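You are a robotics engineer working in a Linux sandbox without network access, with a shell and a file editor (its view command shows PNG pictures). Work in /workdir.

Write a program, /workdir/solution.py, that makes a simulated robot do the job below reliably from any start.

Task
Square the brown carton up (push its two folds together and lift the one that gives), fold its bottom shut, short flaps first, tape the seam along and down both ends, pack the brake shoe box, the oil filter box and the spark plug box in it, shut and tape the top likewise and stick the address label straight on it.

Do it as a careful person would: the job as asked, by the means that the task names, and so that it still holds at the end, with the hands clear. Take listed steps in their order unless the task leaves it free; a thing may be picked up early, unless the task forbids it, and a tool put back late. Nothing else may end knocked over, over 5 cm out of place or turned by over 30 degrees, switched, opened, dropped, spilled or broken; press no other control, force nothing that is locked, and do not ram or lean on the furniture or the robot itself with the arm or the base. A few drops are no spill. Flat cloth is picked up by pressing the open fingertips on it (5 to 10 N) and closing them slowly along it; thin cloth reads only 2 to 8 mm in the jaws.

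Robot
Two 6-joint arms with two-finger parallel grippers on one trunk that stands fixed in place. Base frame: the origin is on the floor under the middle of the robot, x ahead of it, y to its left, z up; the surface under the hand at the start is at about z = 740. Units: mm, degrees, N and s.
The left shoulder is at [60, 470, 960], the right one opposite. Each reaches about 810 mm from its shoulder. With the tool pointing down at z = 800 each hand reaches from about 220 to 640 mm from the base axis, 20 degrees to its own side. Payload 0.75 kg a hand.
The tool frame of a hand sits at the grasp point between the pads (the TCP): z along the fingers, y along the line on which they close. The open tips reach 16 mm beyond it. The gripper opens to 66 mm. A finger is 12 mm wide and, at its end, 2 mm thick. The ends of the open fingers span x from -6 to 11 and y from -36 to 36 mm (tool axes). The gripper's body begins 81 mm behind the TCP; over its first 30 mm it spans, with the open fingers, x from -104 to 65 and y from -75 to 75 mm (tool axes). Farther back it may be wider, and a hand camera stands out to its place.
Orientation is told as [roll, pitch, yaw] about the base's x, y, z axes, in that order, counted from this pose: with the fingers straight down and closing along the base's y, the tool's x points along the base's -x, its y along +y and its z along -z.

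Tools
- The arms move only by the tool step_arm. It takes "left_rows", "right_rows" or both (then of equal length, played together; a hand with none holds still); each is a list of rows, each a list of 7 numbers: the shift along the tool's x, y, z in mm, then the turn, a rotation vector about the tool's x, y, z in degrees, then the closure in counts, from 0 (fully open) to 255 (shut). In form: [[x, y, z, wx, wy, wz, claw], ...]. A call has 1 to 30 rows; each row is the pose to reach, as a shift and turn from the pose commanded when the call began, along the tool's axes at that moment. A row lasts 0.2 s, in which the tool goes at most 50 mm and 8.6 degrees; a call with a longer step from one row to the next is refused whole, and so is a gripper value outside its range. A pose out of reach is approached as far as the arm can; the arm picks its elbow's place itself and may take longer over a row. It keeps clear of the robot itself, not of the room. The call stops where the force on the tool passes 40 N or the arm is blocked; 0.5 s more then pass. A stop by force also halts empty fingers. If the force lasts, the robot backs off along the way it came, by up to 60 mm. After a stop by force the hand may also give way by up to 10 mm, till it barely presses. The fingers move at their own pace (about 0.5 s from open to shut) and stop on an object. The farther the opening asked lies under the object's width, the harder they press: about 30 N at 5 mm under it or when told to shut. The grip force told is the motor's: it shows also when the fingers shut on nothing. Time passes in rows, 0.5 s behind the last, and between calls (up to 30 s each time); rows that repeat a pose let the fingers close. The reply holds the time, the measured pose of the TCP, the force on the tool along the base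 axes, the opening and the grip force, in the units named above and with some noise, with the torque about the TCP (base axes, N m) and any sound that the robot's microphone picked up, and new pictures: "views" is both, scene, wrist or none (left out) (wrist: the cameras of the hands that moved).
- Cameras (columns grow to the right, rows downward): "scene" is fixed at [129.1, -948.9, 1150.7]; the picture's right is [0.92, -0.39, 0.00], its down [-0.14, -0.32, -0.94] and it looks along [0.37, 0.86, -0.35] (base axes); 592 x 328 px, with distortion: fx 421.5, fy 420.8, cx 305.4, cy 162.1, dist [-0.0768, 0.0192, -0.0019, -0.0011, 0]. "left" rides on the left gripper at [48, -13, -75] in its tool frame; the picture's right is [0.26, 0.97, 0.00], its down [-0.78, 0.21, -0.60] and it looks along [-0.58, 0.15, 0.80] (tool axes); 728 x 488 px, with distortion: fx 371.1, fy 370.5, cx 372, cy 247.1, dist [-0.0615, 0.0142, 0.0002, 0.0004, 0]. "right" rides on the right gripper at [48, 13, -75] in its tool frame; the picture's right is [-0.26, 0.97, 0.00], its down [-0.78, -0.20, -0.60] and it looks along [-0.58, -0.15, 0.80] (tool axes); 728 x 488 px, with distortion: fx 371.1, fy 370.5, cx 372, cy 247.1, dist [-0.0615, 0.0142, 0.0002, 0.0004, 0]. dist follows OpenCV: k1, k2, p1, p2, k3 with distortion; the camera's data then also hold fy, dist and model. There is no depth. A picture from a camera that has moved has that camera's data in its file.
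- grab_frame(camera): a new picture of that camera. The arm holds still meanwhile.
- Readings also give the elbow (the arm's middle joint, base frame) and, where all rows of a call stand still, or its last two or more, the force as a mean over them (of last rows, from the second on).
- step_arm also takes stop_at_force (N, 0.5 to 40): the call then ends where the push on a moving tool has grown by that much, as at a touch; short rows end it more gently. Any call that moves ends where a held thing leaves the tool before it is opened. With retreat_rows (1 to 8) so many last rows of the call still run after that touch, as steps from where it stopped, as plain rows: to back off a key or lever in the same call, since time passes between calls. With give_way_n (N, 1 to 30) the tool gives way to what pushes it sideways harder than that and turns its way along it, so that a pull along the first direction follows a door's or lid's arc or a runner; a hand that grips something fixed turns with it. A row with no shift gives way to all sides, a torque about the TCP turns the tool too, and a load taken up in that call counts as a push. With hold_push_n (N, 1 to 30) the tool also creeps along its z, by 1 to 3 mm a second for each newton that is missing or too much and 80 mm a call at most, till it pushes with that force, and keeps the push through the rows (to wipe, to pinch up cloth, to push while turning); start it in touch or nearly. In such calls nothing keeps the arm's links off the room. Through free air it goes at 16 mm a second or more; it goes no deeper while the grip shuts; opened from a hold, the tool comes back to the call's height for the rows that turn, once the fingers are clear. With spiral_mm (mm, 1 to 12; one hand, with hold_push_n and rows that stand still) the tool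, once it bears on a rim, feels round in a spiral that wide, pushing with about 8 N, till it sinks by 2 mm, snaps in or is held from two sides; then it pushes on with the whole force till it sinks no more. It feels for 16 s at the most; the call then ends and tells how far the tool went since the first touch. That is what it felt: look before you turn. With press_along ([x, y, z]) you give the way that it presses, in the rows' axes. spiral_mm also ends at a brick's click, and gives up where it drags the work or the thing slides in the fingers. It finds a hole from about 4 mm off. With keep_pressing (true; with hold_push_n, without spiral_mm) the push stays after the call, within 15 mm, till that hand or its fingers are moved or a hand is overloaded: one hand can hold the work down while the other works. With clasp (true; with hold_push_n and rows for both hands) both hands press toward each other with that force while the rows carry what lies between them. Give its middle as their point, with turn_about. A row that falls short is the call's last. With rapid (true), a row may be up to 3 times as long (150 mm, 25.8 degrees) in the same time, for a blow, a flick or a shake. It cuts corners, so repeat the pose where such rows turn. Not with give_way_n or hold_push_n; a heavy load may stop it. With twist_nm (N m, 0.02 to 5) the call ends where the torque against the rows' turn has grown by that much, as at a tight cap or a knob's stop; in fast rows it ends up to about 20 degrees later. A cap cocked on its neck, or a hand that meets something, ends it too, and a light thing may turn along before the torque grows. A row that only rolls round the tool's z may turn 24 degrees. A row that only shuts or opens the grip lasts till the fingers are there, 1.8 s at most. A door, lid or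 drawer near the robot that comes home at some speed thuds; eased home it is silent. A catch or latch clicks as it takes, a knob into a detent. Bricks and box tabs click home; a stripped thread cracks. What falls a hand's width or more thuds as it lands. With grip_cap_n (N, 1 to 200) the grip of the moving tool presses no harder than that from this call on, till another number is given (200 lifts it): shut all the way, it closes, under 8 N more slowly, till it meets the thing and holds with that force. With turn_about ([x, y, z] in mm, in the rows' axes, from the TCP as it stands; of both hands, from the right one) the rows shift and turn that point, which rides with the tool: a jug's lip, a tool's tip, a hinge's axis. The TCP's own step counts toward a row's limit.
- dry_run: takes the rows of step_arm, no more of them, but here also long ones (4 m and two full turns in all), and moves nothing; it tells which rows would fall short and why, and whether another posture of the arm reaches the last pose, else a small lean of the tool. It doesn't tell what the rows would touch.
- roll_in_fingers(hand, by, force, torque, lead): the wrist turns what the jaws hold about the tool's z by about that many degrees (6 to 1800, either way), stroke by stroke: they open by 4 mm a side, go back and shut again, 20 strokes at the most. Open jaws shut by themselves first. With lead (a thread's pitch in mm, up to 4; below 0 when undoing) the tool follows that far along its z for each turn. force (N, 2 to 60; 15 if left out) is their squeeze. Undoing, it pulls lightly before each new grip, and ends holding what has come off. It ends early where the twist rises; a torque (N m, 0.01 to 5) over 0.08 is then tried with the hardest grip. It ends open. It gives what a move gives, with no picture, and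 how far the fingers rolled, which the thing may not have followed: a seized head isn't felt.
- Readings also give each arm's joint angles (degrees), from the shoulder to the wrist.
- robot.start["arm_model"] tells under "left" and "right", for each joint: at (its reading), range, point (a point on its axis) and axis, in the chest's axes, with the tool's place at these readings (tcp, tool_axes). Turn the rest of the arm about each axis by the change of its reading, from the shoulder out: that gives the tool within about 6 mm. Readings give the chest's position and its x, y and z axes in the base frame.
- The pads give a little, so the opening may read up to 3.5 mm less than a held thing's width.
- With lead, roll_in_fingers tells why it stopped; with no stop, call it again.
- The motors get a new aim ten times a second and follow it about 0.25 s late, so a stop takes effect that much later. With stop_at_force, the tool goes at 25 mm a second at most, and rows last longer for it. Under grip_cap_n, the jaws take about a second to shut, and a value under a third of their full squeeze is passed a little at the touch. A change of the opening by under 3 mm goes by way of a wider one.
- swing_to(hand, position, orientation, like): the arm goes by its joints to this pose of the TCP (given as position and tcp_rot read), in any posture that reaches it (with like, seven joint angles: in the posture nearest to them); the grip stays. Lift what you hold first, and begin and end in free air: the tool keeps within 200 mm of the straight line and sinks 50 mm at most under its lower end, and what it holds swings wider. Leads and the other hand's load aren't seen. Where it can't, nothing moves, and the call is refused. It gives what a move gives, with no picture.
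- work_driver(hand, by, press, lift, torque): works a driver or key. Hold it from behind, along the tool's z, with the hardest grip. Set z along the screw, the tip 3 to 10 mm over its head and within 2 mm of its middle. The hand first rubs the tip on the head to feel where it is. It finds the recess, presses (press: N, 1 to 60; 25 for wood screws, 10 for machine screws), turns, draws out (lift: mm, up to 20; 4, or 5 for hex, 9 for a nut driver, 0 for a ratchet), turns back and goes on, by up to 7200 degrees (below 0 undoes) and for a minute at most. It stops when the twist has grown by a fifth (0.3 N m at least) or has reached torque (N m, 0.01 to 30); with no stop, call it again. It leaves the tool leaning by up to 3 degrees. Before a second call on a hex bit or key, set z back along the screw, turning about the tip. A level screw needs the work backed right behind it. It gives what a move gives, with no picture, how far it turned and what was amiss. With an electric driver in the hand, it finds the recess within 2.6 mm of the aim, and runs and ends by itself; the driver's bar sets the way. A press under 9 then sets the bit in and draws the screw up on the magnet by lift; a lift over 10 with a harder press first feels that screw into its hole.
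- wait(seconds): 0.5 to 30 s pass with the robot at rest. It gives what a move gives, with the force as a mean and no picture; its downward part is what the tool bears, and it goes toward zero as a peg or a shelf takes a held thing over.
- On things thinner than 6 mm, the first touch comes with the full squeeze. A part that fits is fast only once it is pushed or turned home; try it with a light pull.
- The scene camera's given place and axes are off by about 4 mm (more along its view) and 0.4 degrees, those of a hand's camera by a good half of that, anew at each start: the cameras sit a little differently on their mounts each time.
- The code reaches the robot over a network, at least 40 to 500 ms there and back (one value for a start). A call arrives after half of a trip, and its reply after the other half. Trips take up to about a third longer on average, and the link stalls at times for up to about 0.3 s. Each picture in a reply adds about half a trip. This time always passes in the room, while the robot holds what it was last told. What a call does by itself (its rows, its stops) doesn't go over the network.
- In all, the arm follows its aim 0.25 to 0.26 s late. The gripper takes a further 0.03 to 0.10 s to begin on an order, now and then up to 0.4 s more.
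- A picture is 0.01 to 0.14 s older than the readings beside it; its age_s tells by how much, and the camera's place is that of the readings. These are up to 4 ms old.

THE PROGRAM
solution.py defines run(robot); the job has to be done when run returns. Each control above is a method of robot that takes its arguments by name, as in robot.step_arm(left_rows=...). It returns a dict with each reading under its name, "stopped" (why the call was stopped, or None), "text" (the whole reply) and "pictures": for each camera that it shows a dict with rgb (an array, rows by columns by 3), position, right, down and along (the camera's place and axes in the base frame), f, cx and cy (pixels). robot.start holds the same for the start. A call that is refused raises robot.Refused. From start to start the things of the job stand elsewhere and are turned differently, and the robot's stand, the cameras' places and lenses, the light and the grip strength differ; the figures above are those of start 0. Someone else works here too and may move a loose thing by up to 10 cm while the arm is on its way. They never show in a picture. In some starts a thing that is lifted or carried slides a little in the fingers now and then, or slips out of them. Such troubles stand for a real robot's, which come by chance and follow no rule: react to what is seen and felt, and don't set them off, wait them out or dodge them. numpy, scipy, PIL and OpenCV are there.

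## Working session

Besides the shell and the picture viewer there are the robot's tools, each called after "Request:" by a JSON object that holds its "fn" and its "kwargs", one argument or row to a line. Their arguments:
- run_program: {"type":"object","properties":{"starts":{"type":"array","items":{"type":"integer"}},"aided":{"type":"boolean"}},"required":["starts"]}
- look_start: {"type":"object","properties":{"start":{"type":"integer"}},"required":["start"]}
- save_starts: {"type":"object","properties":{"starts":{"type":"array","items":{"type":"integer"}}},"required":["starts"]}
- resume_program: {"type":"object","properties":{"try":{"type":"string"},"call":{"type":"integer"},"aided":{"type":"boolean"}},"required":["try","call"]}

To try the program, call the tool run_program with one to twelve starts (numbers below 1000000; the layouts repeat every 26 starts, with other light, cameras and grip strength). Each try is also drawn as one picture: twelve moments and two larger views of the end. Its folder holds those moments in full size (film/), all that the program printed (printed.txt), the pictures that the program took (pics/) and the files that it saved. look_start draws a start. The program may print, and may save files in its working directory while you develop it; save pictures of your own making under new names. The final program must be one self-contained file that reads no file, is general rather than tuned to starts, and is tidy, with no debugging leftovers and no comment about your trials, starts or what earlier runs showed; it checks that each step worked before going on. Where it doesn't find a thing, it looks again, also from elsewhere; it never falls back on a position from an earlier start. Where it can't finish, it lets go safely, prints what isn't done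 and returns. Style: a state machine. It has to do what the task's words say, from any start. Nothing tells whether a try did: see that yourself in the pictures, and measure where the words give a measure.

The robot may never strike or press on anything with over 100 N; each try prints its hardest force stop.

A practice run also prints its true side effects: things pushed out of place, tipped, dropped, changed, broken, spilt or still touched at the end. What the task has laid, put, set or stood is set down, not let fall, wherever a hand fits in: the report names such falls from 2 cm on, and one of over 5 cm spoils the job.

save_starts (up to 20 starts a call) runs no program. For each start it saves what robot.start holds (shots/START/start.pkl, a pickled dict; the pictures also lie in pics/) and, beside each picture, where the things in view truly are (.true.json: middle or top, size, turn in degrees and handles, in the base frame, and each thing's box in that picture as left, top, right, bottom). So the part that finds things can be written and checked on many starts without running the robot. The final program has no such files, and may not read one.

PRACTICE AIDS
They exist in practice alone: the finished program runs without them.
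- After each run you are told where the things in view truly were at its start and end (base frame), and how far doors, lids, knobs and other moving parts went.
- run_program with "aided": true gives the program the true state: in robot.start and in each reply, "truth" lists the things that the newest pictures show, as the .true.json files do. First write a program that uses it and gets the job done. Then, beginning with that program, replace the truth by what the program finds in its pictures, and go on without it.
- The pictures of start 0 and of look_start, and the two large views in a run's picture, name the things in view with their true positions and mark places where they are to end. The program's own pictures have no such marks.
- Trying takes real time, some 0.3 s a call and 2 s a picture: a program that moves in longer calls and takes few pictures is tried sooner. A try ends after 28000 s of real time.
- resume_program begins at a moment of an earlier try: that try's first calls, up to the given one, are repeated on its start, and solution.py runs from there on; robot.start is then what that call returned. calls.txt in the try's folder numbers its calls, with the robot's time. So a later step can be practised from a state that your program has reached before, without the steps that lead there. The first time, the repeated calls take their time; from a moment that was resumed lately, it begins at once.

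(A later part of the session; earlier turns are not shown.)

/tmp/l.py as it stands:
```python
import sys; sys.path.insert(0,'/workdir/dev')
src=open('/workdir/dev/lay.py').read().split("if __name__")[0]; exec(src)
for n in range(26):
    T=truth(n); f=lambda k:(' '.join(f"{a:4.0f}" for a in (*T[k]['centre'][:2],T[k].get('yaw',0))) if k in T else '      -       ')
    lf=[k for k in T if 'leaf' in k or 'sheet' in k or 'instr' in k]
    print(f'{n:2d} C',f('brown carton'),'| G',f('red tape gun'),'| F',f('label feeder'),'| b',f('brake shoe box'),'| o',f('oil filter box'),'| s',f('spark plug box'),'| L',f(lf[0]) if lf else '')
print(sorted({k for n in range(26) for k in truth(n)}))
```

```bash
cd /workdir/dev; cat per.py obj.py cal.py pt.py
```

```text
def ramp(x, a, b):
    return np.clip((x - a) / (b - a), 0, 1)


class Colours(dict):
    """How much each pixel of a picture looks like each material, judged against the table's grey."""

    HUES = {'card': (58, 17, 0.16), 'tape': (59, 13, 0.5), 'red': (4, 24, 0.22), 'yellow': (85, 11, 0.32), 'green': (152, 24, 0.16)}

    def __init__(self, rgb, grey=None):
        self.smooth = cv2.GaussianBlur(rgb.astype(np.float32), (0, 0), 0.9)
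        log = np.log(self.smooth + 6)
        a, b = log[..., 0] - log[..., 1], log[..., 1] - log[..., 2]
        light = self.smooth.max(-1)
        table = (light > 90) & (light < 225) & (np.abs(a - 0.06) < 0.1) & (np.abs(b - 0.1) < 0.12)
        self.share = table.mean()
        self.grey = np.median([a[table], b[table]], axis=1) if self.share > 0.01 else vec(0.07, 0.11)
        self.light = light / (np.percentile(light[table], 60) if self.share > 0.01 else 160)
        grey = self.grey if grey is None else grey
        self.strength, self.hue = cv2.cartToPolar(a - float(grey[0]), b - float(grey[1]), angleInDegrees=True)

    def __missing__(self, name):
        if '+' in name:
            image = np.max([self[part] for part in name.split('+')], 0)
        elif name == 'white':
            image = ramp(self.light, 1.1, 1.25) * ramp(self.strength, 0.2, 0.12)
        elif name == 'dark':
            image = ramp(self.light, 0.62, 0.48) * ramp(self.strength, 0.36, 0.26)
        else:
            hue, spread, least = self.HUES[name]
            image = (ramp(np.abs(wrap(self.hue - hue)), spread + 5, spread - 2) * ramp(self.light, 0.14, 0.24)
                     * ramp(self.strength, 0.75 * least, 1.25 * least))
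        self[name] = image.astype(np.float32)
        return self[name]


def sample(image, px):
    """The image's values at pixels given as an array of rows by columns by 2."""
    px = px.astype(np.float32)
    return cv2.remap(image, px[..., 0], px[..., 1], cv2.INTER_LINEAR)


class Prism:
    """A convex solid: an outline (anticlockwise) raised between two heights."""

    def __init__(self, outline, low, high):
        a = np.array(outline, float)
        k, side = len(a), np.roll(a, -1, 0) - a
        out = np.column_stack([side[:, 1], -side[:, 0], np.zeros(k)]) / np.linalg.norm(side, axis=1)[:, None]
        self.normals, self.levels = np.vstack([out, -EZ, EZ]), np.append((out[:, :2] * a).sum(1), [-low, high])
        bottom, top, i = np.insert(a, 2, low, 1), np.insert(a, 2, high, 1), np.arange(k)
        self.starts, self.ends = np.vstack([bottom, top, bottom]), np.vstack([np.roll(bottom, -1, 0), np.roll(top, -1, 0), top])
        self.faces = np.column_stack([np.tile(i, 3), np.concatenate([0 * i + k, 0 * i + k + 1, (i - 1) % k])])

    def entry(self, T, eye, rays):
        """How far along each ray it is met; infinite where it is missed."""
        height = self.levels - self.normals @ apply(inv(T), eye)
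        rate = rays @ T[:3, :3] @ self.normals.T + 1e-12
        at = height / rate
        first, last = np.where(rate < 0, at, 0).max(1), np.where(rate > 0, at, np.inf).min(1)
        return np.where(first < last, first, np.inf)

    def rim(self, eye, spacing):
        """Points on its outline as seen from the eye, and the outward direction at each."""
        facing = self.normals @ eye > self.levels
        edge = np.flatnonzero(facing[self.faces].sum(1) == 1)
        along = self.ends[edge] - self.starts[edge]
        count = np.floor(np.linalg.norm(along, axis=1) / spacing + edge * 0.618 % 1).astype(int)
        which = np.repeat(np.arange(len(edge)), count)
        share = (np.arange(count.sum()) - np.repeat(np.cumsum(count) - count, count) + 0.5) / count[which]
        points = self.starts[edge][which] + share[:, None] * along[which]
        out = np.cross(points - eye, along[which])
        out *= np.sign((out * self.normals[self.faces[edge][which]].sum(1)).sum(1))[:, None]
        return points, out / (np.linalg.norm(out, axis=1)[:, None] + 1e-9)


@functools.lru_cache(400)
def brick(x, y, z):
    return Prism([(-x, -y), (x, -y), (x, y), (-x, y)], -z, z)


def drum(x, y, radius, low, high):
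    return Prism([(x + radius * math.cos(a), y + radius * math.sin(a)) for a in np.linspace(0, 2 * math.pi, 32, endpoint=False)], low, high)


def solids(blocks, colour=None):
    return [(T, brick(*half), colour) for T, half in blocks]


def outline(view, shape, around, spacing):
    """The visible outline of a shape: each point's solid, its place on that, and place and outward way in the room."""
    eye = view.T[:3, 3]
    spacing = max(spacing, 3 * np.linalg.norm(shape[0][0][:3, 3] - eye) / view.K[0, 0])
    rims = [solid.rim(apply(inv(T), eye), spacing) if colour else (np.zeros((0, 3)),) * 2 for T, solid, colour in shape]
    part = np.repeat(np.arange(len(shape)), [len(r[0]) for r in rims])
    local = np.vstack([r[0] for r in rims])
    world = np.vstack([apply(s[0], r[0]) for s, r in zip(shape, rims)])
    out = np.vstack([r[1] @ s[0][:3, :3].T for s, r in zip(shape, rims)])
    depth = (world - eye) @ view.T[:3, 2]
    keep = (depth > 30) & (world[:, 2] > TABLE - 2)
    pixel = depth[:, None] / view.K[0, 0]
    colours = np.array([str(s[2]) for s in shape])[part]
    for T, solid, colour in shape:
        for gap in (1.5, 4.5):
            met = solid.entry(T, eye, world + gap * pixel * out - eye)
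            keep &= (met > 1) & ((colours != colour) & bool(colour) | np.isinf(met))
    part, local, world, out, pixel = part[keep], local[keep], world[keep], out[keep], pixel[keep]
    keep = np.ones(len(part), bool)
    for T, solid, _ in around + view.robot:
        keep &= solid.entry(T, eye, world + 2 * pixel * out - eye) > 1
    return part[keep], local[keep], world[keep], (out * pixel)[keep]


class Match:
    """Where a picture shows the outline of a shape, looked for within `reach` pixels of where it is expected."""

    def __init__(self, view, shape, around, reach, spacing):
        part, local, world, out = outline(view, shape, around, spacing)
        px = view.project(world)
        keep = view.shows(px)
        part, local, px, world, out = part[keep], local[keep], px[keep], world[keep], out[keep]
        self.view, self.expected, self.part = view, len(px), part
        if not len(px):
            return
        way = view.project(world + out) - px
        along = view.project(world + np.cross(out, unit_rows(world - view.T[:3, 3]))) - px
        normal = unit_rows(along[:, ::-1] * (1, -1))
        normal *= np.sign((normal * way).sum(1))[:, None]
        steps = np.arange(-reach - 4, reach + 5)
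        line = px[:, None] + steps[None, :, None] * normal[:, None]
        like = np.zeros(line.shape[:2])
        for colour in {shape[i][2] for i in part}:
            mine = np.array([shape[i][2] == colour for i in part])
            like[mine] = sample(view.colours[colour], line[mine])
        rgb, free = sample(view.colours.smooth, line), sample(view.free, line)
        slope = np.linalg.norm(rgb[:, 2:] - rgb[:, :-2], axis=-1)
        drop = (like[:, :-8] + like[:, 1:-7] + like[:, 2:-6] - like[:, 6:-2] - like[:, 7:-1] - like[:, 8:]) / 3
        peak = (slope[:, 3:-3] >= slope[:, 2:-4]) & (slope[:, 3:-3] > slope[:, 4:-2]) & (slope[:, 3:-3] > 9)
        good = peak & (drop > 0.35) & (free[:, :-8] * free[:, 4:-4] * free[:, 8:] > 0.9)
        score = good * drop ** 2 * np.sqrt(slope[:, 3:-3]) / (1 + (steps[4:-4] / reach) ** 2)
        found = np.flatnonzero(score.max(1) > 0)
        best = score[found].argmax(1)
        a, b, c = (slope[found, best + k] for k in (2, 3, 4))
        shift = steps[best + 4] + (a - c) / (2 * (a - 2 * b + c))
        self.part, self.local, self.normal = part[found], local[found], normal[found]
        self.px = px[found] + shift[:, None] * self.normal

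    def misses(self, frames, camera=None):
        """How many pixels the picture's outline lies outside the shape's, given the frames of its solids."""
        F = frames[self.part]
        world = np.einsum('nij,nj->ni', F[:, :3, :3], self.local) + F[:, :3, 3]
        return ((self.px - self.view.project(world, camera)) * self.normal).sum(1)


def unit_rows(a):
    return a / (np.linalg.norm(a, axis=-1, keepdims=True) + 1e-9)


def frames_of(shape):
    return np.array([s[0] for s in shape])


def descend(misses, x, doubt, scale, rounds=2, extra=None):
    """Robust Gauss-Newton steps; `doubt` is how far each unknown is expected to lie from zero."""
    for _ in range(rounds):
        r = misses(x)
        J = np.column_stack([(misses(x + 0.01 * e) - r) / 0.01 for e in np.eye(len(x))])
        weight = 0.3 / (scale ** 2 + r ** 2)
        H = J.T @ (J * weight[:, None]) + np.diag(1 / doubt ** 2)
        x = x - np.linalg.solve(H, J.T @ (r * weight) + x / doubt ** 2)
    return x, np.sqrt(np.diag(np.linalg.inv(H)))


class Fit:
    """A shape, made by `build` from a few numbers, fitted to its outline in the pictures; `place` moves the cameras."""

    def __init__(self, views, build, doubt, around=(), reaches=(14, 8, 5, 3), spacing=5.0, start=None, place=None):
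        self.x, self.error = np.zeros(len(doubt)) if start is None else start, np.array(doubt, float)
        self.support, self.count = 0.0, 0
        for reach in reaches:
            shape = build(self.x)
            tried = [Match(view, shape, list(around), max(3, round(reach * view.keen)), spacing) for view in views]
            matches = [m for m in tried if len(m.part)]
            if not matches:
                return

            def misses(x):
                frames = frames_of(build(x))
                return np.concatenate([m.misses(frames, place(m.view, x) if place else None) for m in matches])

            self.x, self.error = descend(misses, self.x, np.array(doubt, float), max(1.0, reach / 4))
            for view in views if place else ():
                view.T = place(view, self.x)
        self.count = int((np.abs(misses(self.x)) < 2.5).sum())
        self.support = self.count / sum(m.expected for m in tried)
        self.matches = matches


def shifted(T, x):
    """A pose moved over the table by x[0], x[1] and turned by x[2] degrees."""
    return pose(T[:3, 3] + (x[0], x[1], 0), rz(x[2]) @ T[:3, :3])


def hunt(views, build, radius, turns_tried, around=(), step=8.0):
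    """The shift and turn at which a shape's outline agrees best with the colours in the pictures."""
    axis = np.arange(-(radius // step), radius // step + 1) * step
    shifts = np.array([(x, y, 0) for x in axis for y in axis if math.hypot(x, y) <= radius + step / 2])
    best = (-np.inf, np.zeros(3))
    for turn in turns_tried:
        shape, score = build(vec(0, 0, turn)), np.zeros(len(shifts))
        for view in views:
            part, _, world, out = outline(view, shape, list(around), 2 * step)
            for colour in {shape[i][2] for i in part}:
                mine = np.array([shape[i][2] == colour for i in part])
                inner, outer = (view.project(world[mine] + side * step * unit_rows(out[mine]) + shifts[:, None]) for side in (-0.8, 0.8))
                like, free = view.colours[colour], view.free
                score += ((sample(like, inner) - sample(like, outer)) * sample(free, outer)).sum(1)
        if score.max() > best[0]:
            best = (score.max(), vec(*shifts[score.argmax(), :2], turn))
    return best[1]


def thickest(views, colour, height, size, barred=()):
    """The place at a height over the table where the pictures show most of a colour within a square of that size."""
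    grid = np.stack(np.meshgrid(np.arange(100, 900, 4.0), np.arange(-850, 650, 4.0), [TABLE + height], indexing='ij'), -1)[:, :, 0]
    seen, total = 1.0, 0.0
    for view in views:
        px, ray = view.project(grid), unit_rows(grid - view.T[:3, 3])
        weight = sample(view.free, px) * (ray @ view.T[:3, 2] > 0.3) * ray[..., 2] ** 2
        seen, total = seen + 3 * weight, total + weight * sample(view.colours[colour], px)
    share = cv2.blur(total / seen, (round(size / 4),) * 2)
    for point, radius in barred:
        share[np.linalg.norm(grid[..., :2] - point[:2], axis=-1) < radius] = 0
    return grid.reshape(-1, 3)[share.argmax()] * (1, 1, 0) + TABLE * EZ


BOXES = {'brake shoe box': ('red', 116.0, 54.0, 34.0), 'oil filter box': ('green', 50.0, 50.0, 40.0),
         'spark plug box': ('yellow', 86.0, 24.0, 24.0)}
ROLL, HUB = drum(40, 8, 53.5, 5, 53), drum(40, 8, 36, 5, 54)
HANDLE = ((-153, -22), (-30, -9), (14, 44))
ROLLER = vec(142, -50, 29)


def box_shape(name, T):
    colour, length, width, height = BOXES[name]
    x, y = (-length / 2, length / 2), (-width / 2, width / 2)
    return solids([block(T, x, y, (height * 0.6, height))], colour + '+white') + solids([block(T, x, y, (0, height * 0.6))])


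def gun_shape(T):
    return [(T, ROLL, 'tape'), (T, HUB, 'red')] + solids([block(T, *HANDLE)], 'red') + solids([block(T, (60, 154), (-62, 20), (4, 54))])


def feeder_shape(T):
    return solids([block(T, (-38, 38), (-83, 31), (74, 75))], 'white')


def flat_shape(T):
    return solids(Carton.lying(T @ pose(-75 * EX), 2).blocks(), 'card')


def board_shape(T):
    return solids([block(T @ pose((0, -96, 0), rx(-30)), (-210, 210), (0, 3), (0, 300))], 'white')


SHAPES = {'flat carton': flat_shape, 'tape gun': gun_shape, 'label feeder': feeder_shape, 'leaflet': board_shape,
          **{name: functools.partial(box_shape, name) for name in BOXES}}


# The edges of the open fingertips as the left hand's camera sees them, in tool axes; the right hand's are mirrored.
TIP_EDGES = np.array([[(17.4, -38.9, -13.9), (7.4, -33.7, 19.9), (-0.1, -32.8, 17.0), (-7.5, -34.6, -3.4)],
                      [(16.4, 37.0, -10.6), (8.9, 32.7, 15.1), (-0.9, 32.8, 14.9), (-8.9, 34.8, -7.3)]])


def camera_shift(hand, views):
    """How far a hand's camera sits from its nominal place, judged by where it sees the open fingertips."""
    image = np.log(np.max([view.colours.light for view in views], 0) + 0.05)
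    corners, view, shift = TIP_EDGES * (1, 1 if hand == 'left' else -1, 1), views[0], np.zeros(3)
    starts, ends = corners[:, :-1].reshape(-1, 3), corners[:, 1:].reshape(-1, 3)
    points = starts + np.linspace(0.25, 0.75, 7)[:, None, None] * (ends - starts)
    for reach in (18, 10, 5, 4):
        T = pose(shift) @ CAMERA[hand]
        px, steps = view.project(points, T), np.arange(-reach, reach + 1)
        normal = unit_rows((px[-1] - px[0])[:, ::-1] * (1, -1))
        line = px[:, :, None] + steps[:, None] * normal[:, None]
        slope = np.abs(np.gradient(sample(image, line.reshape(-1, len(steps), 2)), axis=1)) ** 4
        seen = px + (slope @ steps / slope.sum(1)).reshape(7, -1, 1) * normal
        shift, _ = descend(lambda x: ((seen - view.project(points, pose(x) @ CAMERA[hand])) * normal).sum(-1).ravel(),
                           shift, vec(5, 5, 5), reach / 4)
    return shift
# offline perception tools
import time
exec(open('/workdir/dev/tools.py').read())
for f in 'geo pln mot per obj cal'.split(): exec(open(f'/workdir/dev/{f}.py').read())
def prep(V):
    for v in V: v.colours=Colours(v.rgb)
    for cam in {v.camera for v in V}:
        g=np.median([v.colours.grey for v in V if v.camera==cam],0)
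        for v in V:
            if v.camera==cam: v.colours=Colours(v.rgb,g)
    for v in V:
        v.free=np.zeros((v.h,v.w),np.float32); v.free[4:-4,4:-4]=1; v.keen=0.4 if v.camera=='scene' else 1
        v.robot=solids([block(np.eye(4),(-400,160),(-700,700),(800,833))])
        for h,(T,w) in v.arms.items():
            if h!=v.camera: v.robot+=solids(hand_blocks(T,w)+link_blocks(h,ik(h,T)))
        if v.camera!='scene':
            d=cv2.morphologyEx((v.colours['dark']>0.5).astype(np.uint8),cv2.MORPH_OPEN,np.ones((7,7))); d[:100]=0
            v.free[cv2.dilate(d,np.ones((7,7)))>0]=0
def fake_arm(h):
    a=Arm.__new__(Arm); a.hand=h; a.load=(0,np.zeros(3)); a.offset=np.zeros(6); return a
def true_things(d):
    T=pickle.load(open(d+'/truth.pkl','rb')); o={}
    P=lambda t,off=0:pose([*t['centre'][:2],740],rz(t['yaw']))@pose([off,0,0])
    for k,n in (('brown carton','flat carton'),('red tape gun','tape gun'),('label feeder',)*2,('leaflet',)*2,*((b,b) for b in BOXES)):
        if k in T: o[n]=P(T[k],75 if k=='brown carton' else 0)
    return o
def overlay(v,shape,fit=None,s=1):
    im=cv2.resize(v.rgb[...,::-1],None,fx=s,fy=s,interpolation=cv2.INTER_CUBIC).copy()
    _,_,w,_=outline(v,shape,[],2)
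    dot=lambda p,c:cv2.circle(im,tuple(int(a) for a in ((p+.5)*s-.5)*8),8 if s>1 else 5,c,-1,cv2.LINE_AA,3)
    for p in v.project(w):
        if abs(p).max()<2000: dot(p,(255,0,0))
    for m in (getattr(fit,'matches',[]) if fit else []):
        if m.view is v:
            for p in m.px: dot(p,(0,255,0))
    return im
```

```bash
cd /workdir/dev; cat cal1.py cal3.py cal4.py e_s.py; cat lay.py; python3 /tmp/l.py
```

```text
exec(open('/workdir/dev/pt.py').read())
def calibrate(V,things,x,reaches,spacing):
    names=list(things); base=dict(things); A={h:fake_arm(h) for h in HANDS}
    for v in V:
        if v.camera!='scene': v.q0=A[v.camera].true_joints(v.q_read)
    base0={h:pose(camera_shift(h,[v for v in V if v.camera==h]))@CAMERA[h] for h in HANDS}
    @functools.lru_cache(64)
    def shape(name,*d): return SHAPES[name](shifted(base[name],d))
    @functools.lru_cache(64)
    def camera(v,*c):
        mount=pose(c[-6:-3],expm(c[-3:]))
        return v.told@mount if v.camera=='scene' else fk(v.camera,v.q0+c[:6])@(base0[v.camera] if not os.environ.get('LOC') else base0[v.camera]@inv(CAMERA[v.camera])@v.local)@mount
    S={'left':slice(0,12),'right':slice(12,24),'scene':slice(24,30)}
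    doubt=([2.5]*6+[.4,.4,.4]+[.3]*3)*2+[4,4,7,.4,.4,.4]+[40,40,10]*len(names)
    f=Fit(V,lambda x:sum((shape(n,*x[30+3*i:33+3*i]) for i,n in enumerate(names)),[]),doubt,reaches=reaches,spacing=spacing,start=np.r_[x,np.zeros(3*len(names))],place=lambda v,x:camera(v,*x[S[v.camera]]))
    for i,n in enumerate(names): things[n]=shifted(base[n],f.x[30+3*i:33+3*i])
    return f
def locate(V,name,at,radius,turns,step=8):
    T=pose(at); x=hunt(V,lambda x:SHAPES[name](shifted(T,x)),radius,turns,step=step); T=shifted(T,x)
    f=Fit(V,lambda x:SHAPES[name](shifted(T,x)),[20,20,10]); return shifted(T,f.x),f
def err(T,U,per=360): 
    d=T[:2,3]-U[:2,3]; return f"{d[0]:5.1f}{d[1]:5.1f}{wrap(logm(T[:3,:3]@U[:3,:3].T)[2],per):5.1f}"
out={}
for d in sorted(glob.glob('/workdir/runs/051_*')):
    if len(sys.argv)>1 and d.split('start')[1] not in sys.argv[1:]: continue
    t0=time.time(); V=views(d); prep(V); U=true_things(d); th={}
    th['flat carton'],f=locate(V[-1:],'flat carton',thickest(V,'card',8,240),80,range(-180,0,10),12)
    if abs(logm(th['flat carton'][:3,:3]@U['flat carton'][:3,:3].T)[2])>90: th['flat carton']=th['flat carton']@pose(0*EX,rz(180))
    line=f"{d[-7:]} c0 {err(th['flat carton'],U['flat carton'])}"
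    f=calibrate(V,th,np.zeros(30),(70,45,25,14),14); t1=time.time()
    c=thickest(V,'tape',53,100); T,g=locate(V,'tape gun',c-vec(40,8,0),70,range(-60,61,12)); th['tape gun']=T
    if os.environ.get('NOGUN'): del th['tape gun']
    for n,(col,l,w,h) in BOXES.items():
        th[n],g=locate(V,n,thickest(V,col,h,w+10,[(T[:3,3],200)]),32,range(0,180 if l>w else 90,15),5)
    t2=time.time()
    f=calibrate(V,th,f.x[:30],(20,12,8,5,3,3),7)
    for n,T in th.items(): line+=f" | {n[0]}{err(T,U[n],90 if 'oil' in n else 180) if n in U else ''}"
    print(line,f'sup {f.support:.2f} mad {np.median(np.abs(np.concatenate([m.misses(frames_of(sum((SHAPES[n](T) for n,T in th.items()),[]))) for m in f.matches]))):.3f}')
    out[d]=(f.x,f.error,th)
pickle.dump(out,open('/tmp/cal.pkl','wb'))
if len(sys.argv)==2:
    print(f.x[:30].reshape(5,6)); print(f.error[:30].reshape(5,6).round(2)*10)
    mont([overlay(V[i],sum((SHAPES[n](T) for n,T in th.items()),[]),f,1.3) for i in (4,5,6,11)],"/workdir/view/a.png",2,1)
exec(open('/workdir/dev/cal0.py').read())
np.set_printoptions(precision=1)
C=pickle.load(open('/tmp/cal.pkl','rb')); DATA={}
for d,(x,e,th) in C.items():
    V=views(d); prep(V); U=true_things(d); th=dict(th)
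    f=calibrate(V,th,x[:30],(0.1,),7) if 0 else None
    A={h:fake_arm(h) for h in HANDS}; base0={h:pose(camera_shift(h,[v for v in V if v.camera==h]))@CAMERA[h] for h in HANDS}
    sh=sum((SHAPES[n](T) for n,T in th.items()),[]); M=[]; prev={}
    for v in V[:12]:
        h=v.camera; c=x[12*(h=='right'):][:12]; v.q0=A[h].true_joints(v.q_read); v.tau=A[h].weight(v.q_read)
        v.dir=np.sign(v.q_read-prev.get(h,vec(0,-20,115,0,80,0) if h=='right' else v.q_read)); prev[h]=v.q_read
        v.T=fk(h,v.q0+c[:6])@base0[h]@pose(c[6:9],expm(c[9:])); m=Match(v,sh,[],4,6)
        v.colours=v.free=v.rgb=v.robot=None
        M.append((v.__dict__,m.part,m.local,m.normal,m.px))
    DATA[d]=(M,base0,U,th,x)
pickle.dump(DATA,open('/tmp/data.pkl','wb'))
exec(open('/workdir/dev/pt.py').read())
DATA=pickle.load(open('/tmp/data.pkl','rb'))
SIG=dict(off=[3]*6,cam=[.4]*3+[.3]*3,base=[4]*3,tilt=[.5,.5],flex=[.01,.2,.2,.5,.5,.5],lash=[.4]*6,dirl=[.3]*6,scale=[1.]*6,link=[2,2,2],glob=[8,8,1],z=[3])
def run(use,fixed=True,show=()):
    res=[]
    for d,(M,base0,U,th,x0) in DATA.items():
        ms=[]
        for vd,part,local,normal,px in M:
            m=Match.__new__(Match); m.view=View.__new__(View); m.view.__dict__=vd; m.part,m.local,m.normal,m.px=part,local,normal,px; ms.append(m)
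        idx={}; doubt=[]
        for h in HANDS:
            for u in use:
                if u in('glob','z') and h=='right': idx[h,u]=idx['left',u]; continue
                idx[h,u]=slice(len(doubt),len(doubt)+len(SIG[u])); doubt+=SIG[u]
        n=len(doubt); doubt+=([.3,.3,.3] if fixed else [30,30,5])*len(th)
        U2={k:(U[k] if abs(logm(U[k][:3,:3]@th[k][:3,:3].T)[2])<20 else pose(U[k][:3,3],rz(90*round(logm(th[k][:3,:3]@U[k][:3,:3].T)[2]/90))@U[k][:3,:3])) for k in th}
        @functools.lru_cache(64)
        def fr(k,*dd): return frames_of(SHAPES[k](shifted(U2[k],dd)))
        def misses(x):
            F=np.concatenate([fr(k,*x[n+3*i:n+3*i+3]) for i,k in enumerate(th)]); out=[]
            for m in ms:
                v=m.view; h=v.camera; g=lambda u:x[idx[h,u]] if u in use else np.zeros(len(SIG[u]))
                q=v.q0+g('off')+g('flex')*v.tau+g('lash')*np.tanh(v.tau/.03)+g('dirl')*v.dir+g('scale')*(v.q0-vec(0,30,80,0,70,0))/100
                T,P,A=chain(h,q); S=pose(SHOULDER[h])
                if 'link' in use: T=pose(g('link')@[unit(P[2]-P[1]),A[3],A[5]])@T
                if 'base' in use or 'tilt' in use: T=S@pose(g('base'),expm([*g('tilt'),0]))@inv(S)@T
                if 'glob' in use or 'z' in use: T=pose([*g('glob')[:2],g('z')[0]],rz(g('glob')[2]))@T
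                out.append(m.misses(F,T@base0[h]@pose(g('cam')[:3],expm(g('cam')[3:]))))
            return np.concatenate(out)
        x=np.zeros(len(doubt)); doubt=np.array(doubt,float)
        for sc in (40,10,3,1,1): x,e=descend(misses,x,doubt,sc,1)
        r=misses(x); res.append(np.median(np.abs(r)))
        if show: print('   ',d[-7:],*[f'{u} {x[idx[h,u]]}' for u in show for h in HANDS[:1 if u in('glob','z') else 2]],'' if fixed else x[n:].reshape(-1,3)[:2,:2].ravel())
    print(use,'fixed' if fixed else 'free',(np.array(res)*100).round(),round(np.mean(res),3),flush=True)
if __name__=='__main__':
  for a in sys.argv[1:]:
    a,*s=a.split(':'); run(['off','cam']+[u for u in a.split(',') if u and u!='free'],'free' not in a,s)
SURVEY = {'left': [(14, 7, 119, -52, 70, -62), (-9, 10, 116, -58, 50, -116), (-69, 24, 82, 14, 58, -107), (-45, 50, 37, 6, 110, 42), (-66, 50, 42, 31, 95, 127), (-67, 22, 96, 57, 34, 105)],
          'right': [(34, 28, 82, -33, 99, -70), (54, 42, 57, -37, 100, -98), (47, 47, 44, 3, 103, 91), (62, 42, 49, -6, 85, 84), (36, 16, 113, 87, 24, 81), (-60, 7, 125, 49, 81, 19)]}
PARK = vec(0, -20, 115, 0, 80, 0)
def run(robot):
    b = XB(robot, None)
    try:
        t0 = time.time(); b.v['start'] = {h: dict(b.placed(h, robot.start['pictures'][h]).__dict__) for h in (*HANDS, 'scene')}
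        pickle.dump(b.v.pop('start'), open('start.pkl', 'wb'))
        W = [block(np.eye(4), (100, 900), (-900, 900), (740, 830)), block(np.eye(4), (570, 900), (-550, 150), (740, 1005))]
        b.travel('right', fk('right', PARK), W, q=PARK)
        for h in HANDS:
            for q in SURVEY[h]:
                q = vec(*q); b.travel(h, fk(h, q), W, q=q); b.look(h); b.show('', [h])
            b.travel(h, fk(h, PARK), W, q=PARK)
        b.look(); print(time.time() - t0, time.process_time())
        pickle.dump(b.truth, open('truth.pkl', 'wb'))
    except Exception: print(traceback.format_exc())
    b.save()
import json,pickle
exec(open('/workdir/dev/tools.py').read())
def truth(n):
    T={}
    for c in ('left','right','scene'):
        d=json.load(open(f'/workdir/shots/{n}/pics/000_{c}.true.json'))
        for t in (d if isinstance(d,list) else d['things']): T[t['name']]=t
    if 'brown carton' not in T:
        t=T['brown carton back wall']; p,c=vec(*t['pivot']),vec(*t['centre']); X=unit((p-c)*[1,1,0])
        T['brown carton']=dict(centre=list((c-150*X).round()),yaw=round(math.degrees(math.atan2(X[1],X[0]))))
    return T
def rect(c,yaw,x0,x1,y0,y1): return apply(pose([c[0],c[1],0],rz(yaw)),[[x0,y0,0],[x1,y0,0],[x1,y1,0],[x0,y1,0]])[:,:2]
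if __name__=='__main__':
  ims=[]
  for n in range(26):
    T=truth(n); S=pickle.load(open(f'/workdir/shots/{n}/start.pkl','rb'))
    s=0.27
    gy,gx=np.meshgrid(np.arange(500,-850,-1/s),np.arange(900,50,-1/s))
    v=View(S['pictures']['scene']); uv=v.project(np.stack([gx,gy,np.full_like(gx,740)],-1)).astype(np.float32)
    im=cv2.remap(v.rgb[...,::-1],uv[...,0],uv[...,1],cv2.INTER_LINEAR).copy()
    px=lambda P:np.int32(np.stack([(500-P[:,1])*s,(900-P[:,0])*s],-1))
    for k,t in T.items():
        if k=='brown carton': P=rect(t['centre'],t['yaw'],-110,260,-127,127)
        elif 'size' in t and 'centre' in t and 'label' != k[-5:]: a,b_=t['size'][:2]; P=rect(t['centre'],t['yaw'],-a/2,a/2,-b_/2,b_/2)
        else: continue
        cv2.polylines(im,[px(P)],True,(255,0,0),1)
    for y in (470,-470): cv2.circle(im,tuple(int(a) for a in px(np.array([[60,y]]))[0]),int(600*s),(0,255,0),1)
    cv2.line(im,(0,int(740*s)),(999,int(740*s)),(0,0,255),1)
    ims.append(im); g=T.get('red tape gun'); c=T['brown carton']
    0 and print(n,c['centre'][:2],c['yaw'],g and (g['centre'][:2],g['yaw']),T['label feeder']['centre'][:2] if 'label feeder' in T else None)
  mont(ims,'/workdir/view/a.png',5,1.0)
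 0 C  451 -229  -75 | G       -        | F  555   13  -81 | b  408   72   19 | o  293  -15  180 | s  275  156  144 | L 
 1 C  496 -253 -109 | G  513 -665   18 | F  611  -24  -96 | b  485   39  107 | o  580  181   10 | s  405  -64    8 | L 
 2 C  340 -125  -90 | G  364 -526   10 | F  471  120  -90 | b  421  254  -86 | o  210  121   74 | s  336   25 -151 | L  729 -200  -90
 3 C  342 -106  -90 | G       -        | F  530  192  -63 | b  349  218   11 | o  322  329   47 | s  349  110  -30 | L 
 4 C  419 -138  -80 | G       -        | F       -        | b  257  340  179 | o  400  136 -180 | s  228   26  -51 | L 
 5 C  372 -103  -74 | G       -        | F  507  189  -81 | b  261  172  -42 | o  375  332 -121 | s  413   73 -168 | L  662 -126  -81
 6 C  490  -75  -90 | G  514 -476   10 | F  621  170  -90 | b  463  193   47 | o  466  339  -93 | s  429   62  -11 | L 
 7 C  390  -25  -90 | G  414 -426   10 | F  521  220  -90 | b  325  225    0 | o  376  312  106 | s  283  136   77 | L 
 8 C  439  -42  -67 | G       -        | F  639  157 -105 | b  481  212   -7 | o  307  277   58 | s  381  118    8 | L 
 9 C  490 -125  -90 | G  514 -526   10 | F  621  120  -90 | b  433  308  -24 | o  582  229  -34 | s  440  102 -180 | L 
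10 C  266 -115  -84 | G  352 -496   22 | F  546   83  -90 | b  324   99  -40 | o  389  241   60 | s  309  276  103 | L  656 -281  -96
11 C  440  -25  -90 | G  464 -426   10 | F  571  220  -90 | b  375  225    0 | o  446  360  148 | s  341  160  167 | L 
12 C  349  -24  -58 | G       -        | F       -        | b  284  284 -134 | o  418  360   -6 | s  259  156 -103 | L 
13 C  258 -171  -74 | G  436 -565   -8 | F  500   59  -94 | b  358  152   -7 | o  288  294   88 | s  385   19  100 | L  706 -226  -91
14 C  365  -26 -102 | G       -        | F  562  179  -72 | b  337  161  172 | o  440  224   -2 | s  275  310  129 | L 
15 C  390 -149  -83 | G       -        | F  632  149  -82 | b  396   89  -87 | o  465  244  -89 | s  504   20   77 | L 
16 C  344 -156  -77 | G  416 -479   22 | F  556  112  -75 | b  369  233 -129 | o  412   20 -172 | s  264   49   17 | L 
17 C  417 -198 -105 | G       -        | F  471   70  -90 | b  275   75    0 | o  291  206   67 | s  259   -6  167 | L  729 -250  -90
18 C  407  -71  -72 | G       -        | F  636  119  -65 | b  404  360   72 | o  376  182  128 | s  482  124 -135 | L 
19 C  408  -44  -85 | G  437 -407   17 | F  515  207  -83 | b  401  340  -87 | o  269  347  -37 | s  337  188  -17 | L 
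20 C  397 -103  -66 | G  550 -485    7 | F  643  100  -88 | b  475  146 -130 | o  341  168   57 | s  492  293  -27 | L 
21 C  385 -258    3 | G       -        | F  593    4  -71 | b  367  164   86 | o  456  120   29 | s  417  -15  -70 | L 
22 C  490 -125  -90 | G       -        | F  621  120  -90 | b  415  309    2 | o  403  202  -46 | s  491   28 -175 | L 
23 C  286 -221  -70 | G  381 -608  -11 | F  515   48  -90 | b  260  291  149 | o  365   51  113 | s  280  -35    0 | L  725 -296  -92
24 C  364 -185  -94 | G       -        | F  567   61  -82 | b  295  183   72 | o  419   84 -156 | s  411  174    6 | L  765 -147  -87
25 C  436 -156 -108 | G       -        | F  514  116  -69 | b  324  111  165 | o  452  238   82 | s  279   16  -29 | L 
['address label', 'brake shoe box', 'brown carton', 'brown carton back bottom flap', 'brown carton back top flap', 'brown carton back wall', 'brown carton front bottom flap', 'brown carton front top flap', 'brown carton inside', 'brown carton left bottom flap', 'brown carton left top flap', 'brown carton left wall', 'brown carton right bottom flap', 'brown carton right top flap', 'brown carton right wall', 'label feeder', 'leaflet', 'oil filter box', 'red tape gun', 'spark plug box']
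```

```bash
cd /workdir/dev; cat xb.py xs.py xc.py
```

```text
import pickle, time, builtins, traceback
np.set_printoptions(suppress=True, precision=1, linewidth=220)
_out = open('out.txt', 'w')
def print(*a):
    builtins.print(*a, file=_out, flush=True)
DRY = False
CAL11 = dict(left=([-.31,-.06,.46,1.11,.28,2.14],[1.27,-1.16,-.7,-.22,-.1,-.1]), right=([1.24,.93,-.37,-3.44,-.1,-3.34],[1.56,.9,4.06,-.2,.14,.06]))
CK = None
class Proxy:
    def __init__(s, robot, body): s.r, s.b, s.start, s.Refused = robot, body, robot.start, robot.Refused
    def __getattr__(s, name):
        def call(**k):
            s.b.snap(); return getattr(s.r, name)(**k)
        return call
class XB(Body):
    def snap(s):
        s.states[s.calls] = pickle.dumps(dict(arms={h: s.arm[h].__dict__ for h in HANDS}, truth=s.truth, now=s.now, calls=s.calls, v=s.v,
            K=getattr(s, 'K', Carton(np.eye(4))).__dict__, last={k: v for k, v in s.last.items() if k not in ('pictures', 'arm_model')}))
    def wait(s, t): s.note(s.robot.wait(seconds=t))
    def __init__(s, robot, cal=CAL11):
        s.states = {}; s.v = {}; robot = Proxy(robot, s)
        s.watch = ['brown carton']; s.truth = {}; s.now = {}; s.views = []; s.calls = 0; s.log = []
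        super().__init__(robot)
        for h, (o, m) in (cal or {}).items():
            s.arm[h].offset = vec(*o); s.arm[h].mount = pose(m[:3], expm(m[3:])); s.arm[h].adopt()
        s.note(robot.start); s.calls = 0
        if CK:
            import base64, zlib
            c = pickle.loads(zlib.decompress(base64.b64decode(CK)))
            for h in HANDS: s.arm[h].__dict__.update(c['arms'][h])
            s.truth, s.now, s.calls, s.v = c['truth'], c['now'], c['calls'], c['v']; s.K = Carton(np.eye(4)); s.K.__dict__.update(c['K'])
    def note(s, r):
        s.calls += 1
        if r.get('pictures'):
            s.now = {t['name'].replace('brown carton ', ''): t for t in r.get('truth', [])}
            s.truth.update(s.now)
        if r.get('stopped'): print('STOPPED', r['stopped'])
        for l in (r.get('text') or '').split('\n'):
            if l and not l.startswith(('t:', 'left', 'right', 'chest', 'stopped', 'picture', 'taken', 'stops so')) and s.calls > 1: print('TXT', l[:200])
        return super().note(r)
    def show(s, tag='', hs=HANDS):
        t = f"#{s.calls} {tag} t={s.last['t']:.0f}"
        for h in HANDS:
            a = s.arm[h]; s.log.append((h, ik(h, a.sent, a.q_read), a.q_read, a.force, np.array(s.last[h + '_wrist_torque']), a.weight(a.q_read)))
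        for h in hs:
            a = s.arm[h]; A = a.actual
            t += f" | {h[0]} {A[:3,3].round()} e{A[:3,3]-a.goal[:3,3]} {logm(A[:3,:3]@a.goal[:3,:3].T)} F{a.force.round()} w{a.width}"
        print(t.replace('. ', ' ').replace('.]', ']').replace('  ', ' ').replace('  ', ' '))
    def angles(s):
        ang = ' '.join(f"{k[0]}{k.split()[1][0].upper()}={t['now']:.0f}" for k, t in sorted(s.now.items()) if 'now' in t and (abs(t['now']) > 1.5 and k != 'back wall'))
        line = ang + ''.join(f" {k.split()[-1]}{[round(a) for a in t['centre']]} y{t['yaw']:.0f} t{t['tilt']}" for k, t in s.now.items() if k in s.watch)
        if line != getattr(s, 'line', ''): print('    ', line)
        s.line = line
    def look(s, camera='scene'):
        v = super().look(camera); v.truth = dict(s.now); v.call = s.calls; v.arms = {h: (s.arm[h].actual, s.arm[h].width) for h in HANDS}
        s.views.append(dict(v.__dict__)); s.angles(); return v
    def save(s):
        s.snap(); pickle.dump(s.states, open('states.pkl', 'wb'))
        pickle.dump(s.views, open('views.pkl', 'wb')); pickle.dump(s.log, open('log.pkl', 'wb'))
    def sync(s):
        for h in HANDS: s.swing(h, s.arm[h].goal)
    def carton(s):
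        '''the model fitted to the truth of the parts in the last picture'''
        N = s.now; fl = {}; shear = getattr(s, 'K', Carton(np.eye(4))).shear
        old = getattr(s, 'K', None)
        if old: fl = dict(old.flaps)
        for k, t in N.items():
            w = k.split()
            if w[-1] == 'flap': fl[w[0], 1 if w[1] == 'top' else -1] = t['now']
            if w[-1] == 'wall': shear = 180 - t['now'] if w[0] == 'back' else t['now']
        K = Carton(np.eye(4), shear, fl); A, B = [], []
        for k, t in N.items():
            w = k.split()
            if k == 'brown carton': A.append(K.wall('front')[:3, 3]); B.append(t['centre'])
            if w[-1] == 'wall': A.append(K.wall(w[0])[:3, 3]); B.append(t['centre'])
            if w[-1] == 'flap':
                F = K.flap(w[0], 1 if w[1] == 'top' else -1); A += [F[:3, 3], apply(F, (0, 38, 0))]; B += [t['pivot'], t['centre']]
        A, B = np.array(A), np.array(B, float)
        R = Rot.align_vectors(B - B.mean(0), A - A.mean(0))[0].as_matrix()
        K.T = pose(B.mean(0) - R @ A.mean(0), R); s.K = K
        res = np.abs(apply(K.T, A) - B).max()
        print('     K', K.T[:3, 3], 'X', (K.T[:3, 0] * 100).round(), 'Y', (K.T[:3, 1] * 100).round(), f'res {res:.1f}')
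        return K
    def things(s):
        out = []
        for k, t in s.truth.items():
            if 'size' in t and 'centre' in t and k not in ('brown carton', 'address label', 'red tape gun'):
                out.append((pose(t['centre'], rz(t['yaw'])), np.array(t['size']) / 2))
        G = pose([464, -426, 740], rz(10))
        out += [block(G, (-153, -22), (-30, -9), (0, 44)), block(G, (-22, 94), (-46, 62), (0, 58)), block(G, (94, 154), (-62, -15), (0, 54))]
        return out + [block(np.eye(4), (733, 926), (-310, 110), (740, 1005))]
def run(robot):
    b = XB(robot)
    try: exp(b)
    except Exception: print(traceback.format_exc())
    b.save()
def tip(p, z, y, off=(0,0,14)):
    R = aim(z, y); return pose(vec(*p) - R @ vec(*off), R)
def camat(b, h, pos, target, right, up=14):
    z = unit(vec(*target) - vec(*pos)); x = unit(vec(*right) - z*(z@vec(*right)))
    C = pose(pos, np.column_stack([x, np.cross(z, x), z]) @ rx(-up))
    return C @ inv(CAMERA[h])
def glide(b, h, T, q=None):
    a = b.arm[h]
    if q is None:
        q = ik(h, T, a.q)
        if slack(q) < 2: q = ik(h, T)
    n = max(1, int(np.abs(q - a.q).max() / 3))
    return b.move(**{h: [fk(h, a.q + (q - a.q) * (k + 1) / n) for k in range(n)]})

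DZ = dict(left=0, right=-2.9)
def cframe(b):
    b.look(); t = b.truth['brown carton']
    return pose([t['centre'][0], t['centre'][1], 740], rz(t['yaw']))
def gaps(b, W=None):
    W = b.things() if W is None else W
    print('     gaps', [round(Room(h, W, b.arm[h].width, 30).gap(b.arm[h].q)) for h in HANDS])
def square(b, C, top=118, yl=-22):
    def L(t, x, z, y=yl): return C @ tip([x, y, z], ry(-t) @ -EZ, EY, (-1.5, 0, 15))
    def Rr(t, x, z, y=-4): return C @ tip([x, y, z - 2.9], ry(t) @ -EZ, -EY, (-1.5, 0, 15))
    def arc(th, rho=150, s=0):
        f = vec(110, 0, 3.5) + ry(-th) @ vec(rho, 0, -(150 - rho) / 4)
        return Rr(min(32 + th * .4, 58), f[0] - s, f[2])
    def larc(th, rho, t):
        f = vec(-110, 0, 3.5) + ry(-th) @ vec(rho, 0, 3.5)
        return L(t, f[0], f[2], -12)
    W = b.things() + Carton.lying(C, 2).blocks()
    b.travel('left', L(25, -122, 30), W, grip=70); b.travel('right', Rr(32, 272, 30), W)
    b.move(left=L(25, -118, 4.5), right=Rr(32, 268, 8.7), speed=5); b.settle(*HANDS, within=0.6); b.show('down')
    s = 16
    b.move(left=L(25, -110 + s, 4.5, yl - 6), right=Rr(32, 260 - s, 8.7, -8), speed=4); b.show('squeeze')
    b.move(right=[Rr(32, 260 - s - up * up / 300, 8.7 + up, -8) for up in (20, 45)], speed=4); b.show('up'); b.look()
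    b.move(left=[L(25, -100, 4.5), L(35, -105, 5), L(43, -109, 5)], right=[arc(30, 150, 10), arc(42, 148, 5), arc(54, 142, 2)], speed=6, turn=3); b.show('54'); b.look()
    b.move(left=L(43, -113, 5), right=[arc(th, 140) for th in np.linspace(60, 86, 6)], speed=8); b.show('86'); b.look()
    b.move(left=[L(43, -121, 8), L(52, -121, 58, -12), larc(88, 55, 52)], speed=8); b.show('left up'); b.look()
    for a in ((92, 98, 104), (108, 113, top)):
        b.move(left=[larc(th, 55, 52) for th in a], right=[arc(th, 140) for th in a], speed=6); b.show(f'{a[-1]}'); b.look(); gaps(b)
    a = np.linspace(top, 88, 6)
    b.move(left=[pose(-C[:3, 0] * (top - th) * 0.9) @ larc(th, 55, 52) for th in a], right=[pose(C[:3, 0] * (top - th) * 0.5) @ arc(th, 140) for th in a], speed=6); b.show('back'); b.look()
    b.wait(5); b.look(); b.carton()

def clasp(T, hand, ang, tilt, gap=0.0, y=0.0, cam=1):
    n = EX if hand == 'left' else -EX
    w = rx(ang) @ EZ; a = math.radians(tilt)
    z = n * math.cos(a) - w * math.sin(a); x = -cam * (w * math.cos(a) + n * math.sin(a))
    R = np.column_stack([x, np.cross(z, x), z])
    return pose([0, 0, DZ[hand]]) @ T @ pose(-n * (113.5 + gap + 5 * abs(math.sin(a))) + y * EY - R @ vec(3.5, 0, 15), R)
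def carry(T0, T1, n=12, over=14, ext=(127, 127)):
    out = []
    for s in np.linspace(0, 1, n + 1):
        T = blend(T0, T1, s)
        low = 78 * abs(T[2, 2]) + (ext[0] if T[2, 1] > 0 else ext[1]) * abs(T[2, 1])
        T[2, 3] = TABLE + low + over
        out.append(T)
    return out
def turn_over(b, K, T1, tilts, force=6, ang=0, cam=dict(left=1, right=1), ext=(127, 127), grip=OPEN):
    W = b.things() + K.blocks()
    for h in HANDS: b.travel(h, clasp(K.T, h, ang, tilts[h][0], 22, cam=cam[h]), W, grip=grip)
    b.move(**{h: clasp(K.T, h, ang, tilts[h][0], 6, cam=cam[h]) for h in HANDS}, speed=8); b.settle(*HANDS); gaps(b)
    b.move(**{h: clasp(K.T, h, ang, tilts[h][0], 0, cam=cam[h]) for h in HANDS}, speed=3)
    b.move(press=dict(left=force * K.T[:3, 0], right=-force * K.T[:3, 0]), least=4); b.show('clasp'); b.look()
    P = carry(K.T, T1, ext=ext); n = len(P) - 1
    def at(h, T, s, gap=0): return clasp(T, h, ang, tilts[h][0] + s * (tilts[h][1] - tilts[h][0]), gap, cam=cam[h])
    for i, j in ((0, 1), (1, 7), (7, 13)):
        X = P[j - 1][:3, 0]
        b.move(**{h: [at(h, P[k], k / n) for k in range(i, j)] for h in HANDS}, press=dict(left=force * X, right=-force * X), speed=10, turn=4); b.show(f'carry {j}'); b.look(); b.carton()
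    b.move(**{h: at(h, pose([0, 0, 2]) @ T1, 1) for h in HANDS}, speed=4); b.show('down'); b.look(); b.carton()
    b.move(press=dict(left=0 * EX, right=0 * EX), least=3)
    b.move(**{h: at(h, pose([0, 0, 2]) @ T1, 1, 25) for h in HANDS}, speed=5); b.show('free'); b.look()
    return b.carton()
def slide(b, to, turn, squeeze=4.5):
    b.look(); K = b.carton(); W = b.things(); c = K.T[:3, 3]
    n = 1 + int(max(abs(turn) / 15, np.linalg.norm(vec(*to) - c[:2]) / 40))
    Ks = [K.but(T=pose([*(c[:2] + s * (vec(*to) - c[:2])), c[2]], rz(s * turn) @ K.T[:3, :3])) for s in np.linspace(0, 1, n + 1)]
    mid = K.but(T=pose(c, rz(turn / 2) @ K.T[:3, :3])); P, Q, F = {}, {}, {}
    for h, s in zip(HANDS, (1, -1)):
        side = max(SIDES, key=lambda a: s * mid.wall(a)[1, 2]); dz = vec(0, 0, DZ[h])
        def key(k, off, **m): w = k.wall(side); return pointing(w[:3, 3] + (1.5 + off) * w[:3, 2] + dz + 10 * EZ, W + k.blocks(), -w[:3, 2] - 0.5 * EZ, 60, **m)
        cost, P[h], Q[h] = choose(b.arm[h], [key(K, 20, touch=False)] + [key(k, 2) for k in Ks] + [key(Ks[-1], 20, touch=False)]); print(h, side, cost)
        F[h] = [-squeeze * k.wall(side)[:3, 2] for k in Ks]; b.arm[h].point = vec(3.5, 0, 15)
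    for h in HANDS: assert b.travel(h, P[h][0], W + K.blocks(), q=Q[h], grip=SHUT)
    b.settle(*HANDS); b.move(**{h: P[h][1] for h in HANDS}, speed=5)
    b.move(**{h: P[h][1:-1] for h in HANDS}, press=F, speed=8); b.show('slid'); b.look(); b.carton()
    b.move(press={h: 0 * EX for h in HANDS}); b.move(**{h: P[h][-1] for h in HANDS}, speed=8); b.look(); b.carton(); print('   wanted', Ks[-1].T[:3, 3], Ks[-1].T[:3, 0] * 100)
def flip(b, way=1, force=6):
    b.look(); K = b.carton(); W = b.things(); P, Q = {}, {}
    T1 = K.T @ pose(0 * EX, rx(180)); T1[2, 3] = TABLE + 52.3
    Ts = [K.T]
    for a in np.linspace(0, 180, 13):
        T = K.T @ pose(0 * EX, rx(way * a)); T[2, 3] = TABLE + 14 + 78 * abs(T[2, 2]) + (53 if T[2, 1] > 0 else 127) * abs(T[2, 1]); Ts.append(T)
    Ts.append(pose(2 * EZ) @ T1); A = np.arange(-48, 49, 6)
    for h, s in zip(HANDS, (1, -1)):
        side = max(('left', 'right'), key=lambda a: s * K.wall(a)[1, 2])
        def key(T, off, **m):
            k = K.but(T=T); w = pose([0, 0, DZ[h]]) @ k.wall(side); R = np.array([aim(-w[:3, 2], u * w[:3, 0]) @ ry(a) for u in (1, -1) for a in A]); sa = np.abs(np.sin(np.radians(np.tile(A, 2))))
            return Key(poses_at(w[:3, 3] + np.outer(1.5 + off + 5 * sa, w[:3, 2]), R, vec(3.5, 0, 15)), W + k.blocks(), 3 * sa ** 2, 66, **m)
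        cost, P[h], Q[h] = choose(b.arm[h], [key(K.T, 22, touch=False)] + [key(T, 0) for T in Ts] + [key(Ts[-1], 22, touch=False)])
        print(h, side, cost, [round(math.degrees(math.acos(min(1, abs(p[:3, 2] @ K.T[:3, 0]))))) for p in P[h]])
    for h in HANDS: assert b.travel(h, P[h][0], W + K.blocks(), q=Q[h], grip=OPEN)
    X = K.T[:3, 0] * np.sign(-K.T[1, 0])
    b.settle(*HANDS); b.move(**{h: P[h][1] for h in HANDS}, speed=4); b.move(press=dict(left=force * X, right=-force * X), least=4)
    for i, j in ((2, 7), (7, 11), (11, 15), (15, 16)):
        b.move(**{h: P[h][i:j] for h in HANDS}, speed=10 if j < 16 else 4, turn=4); b.show(f'flip {j}'); b.look(); b.carton()
    b.move(press={h: 0 * EX for h in HANDS}, least=3); b.move(**{h: P[h][-1] for h in HANDS}, speed=6); b.look(); b.carton()
```

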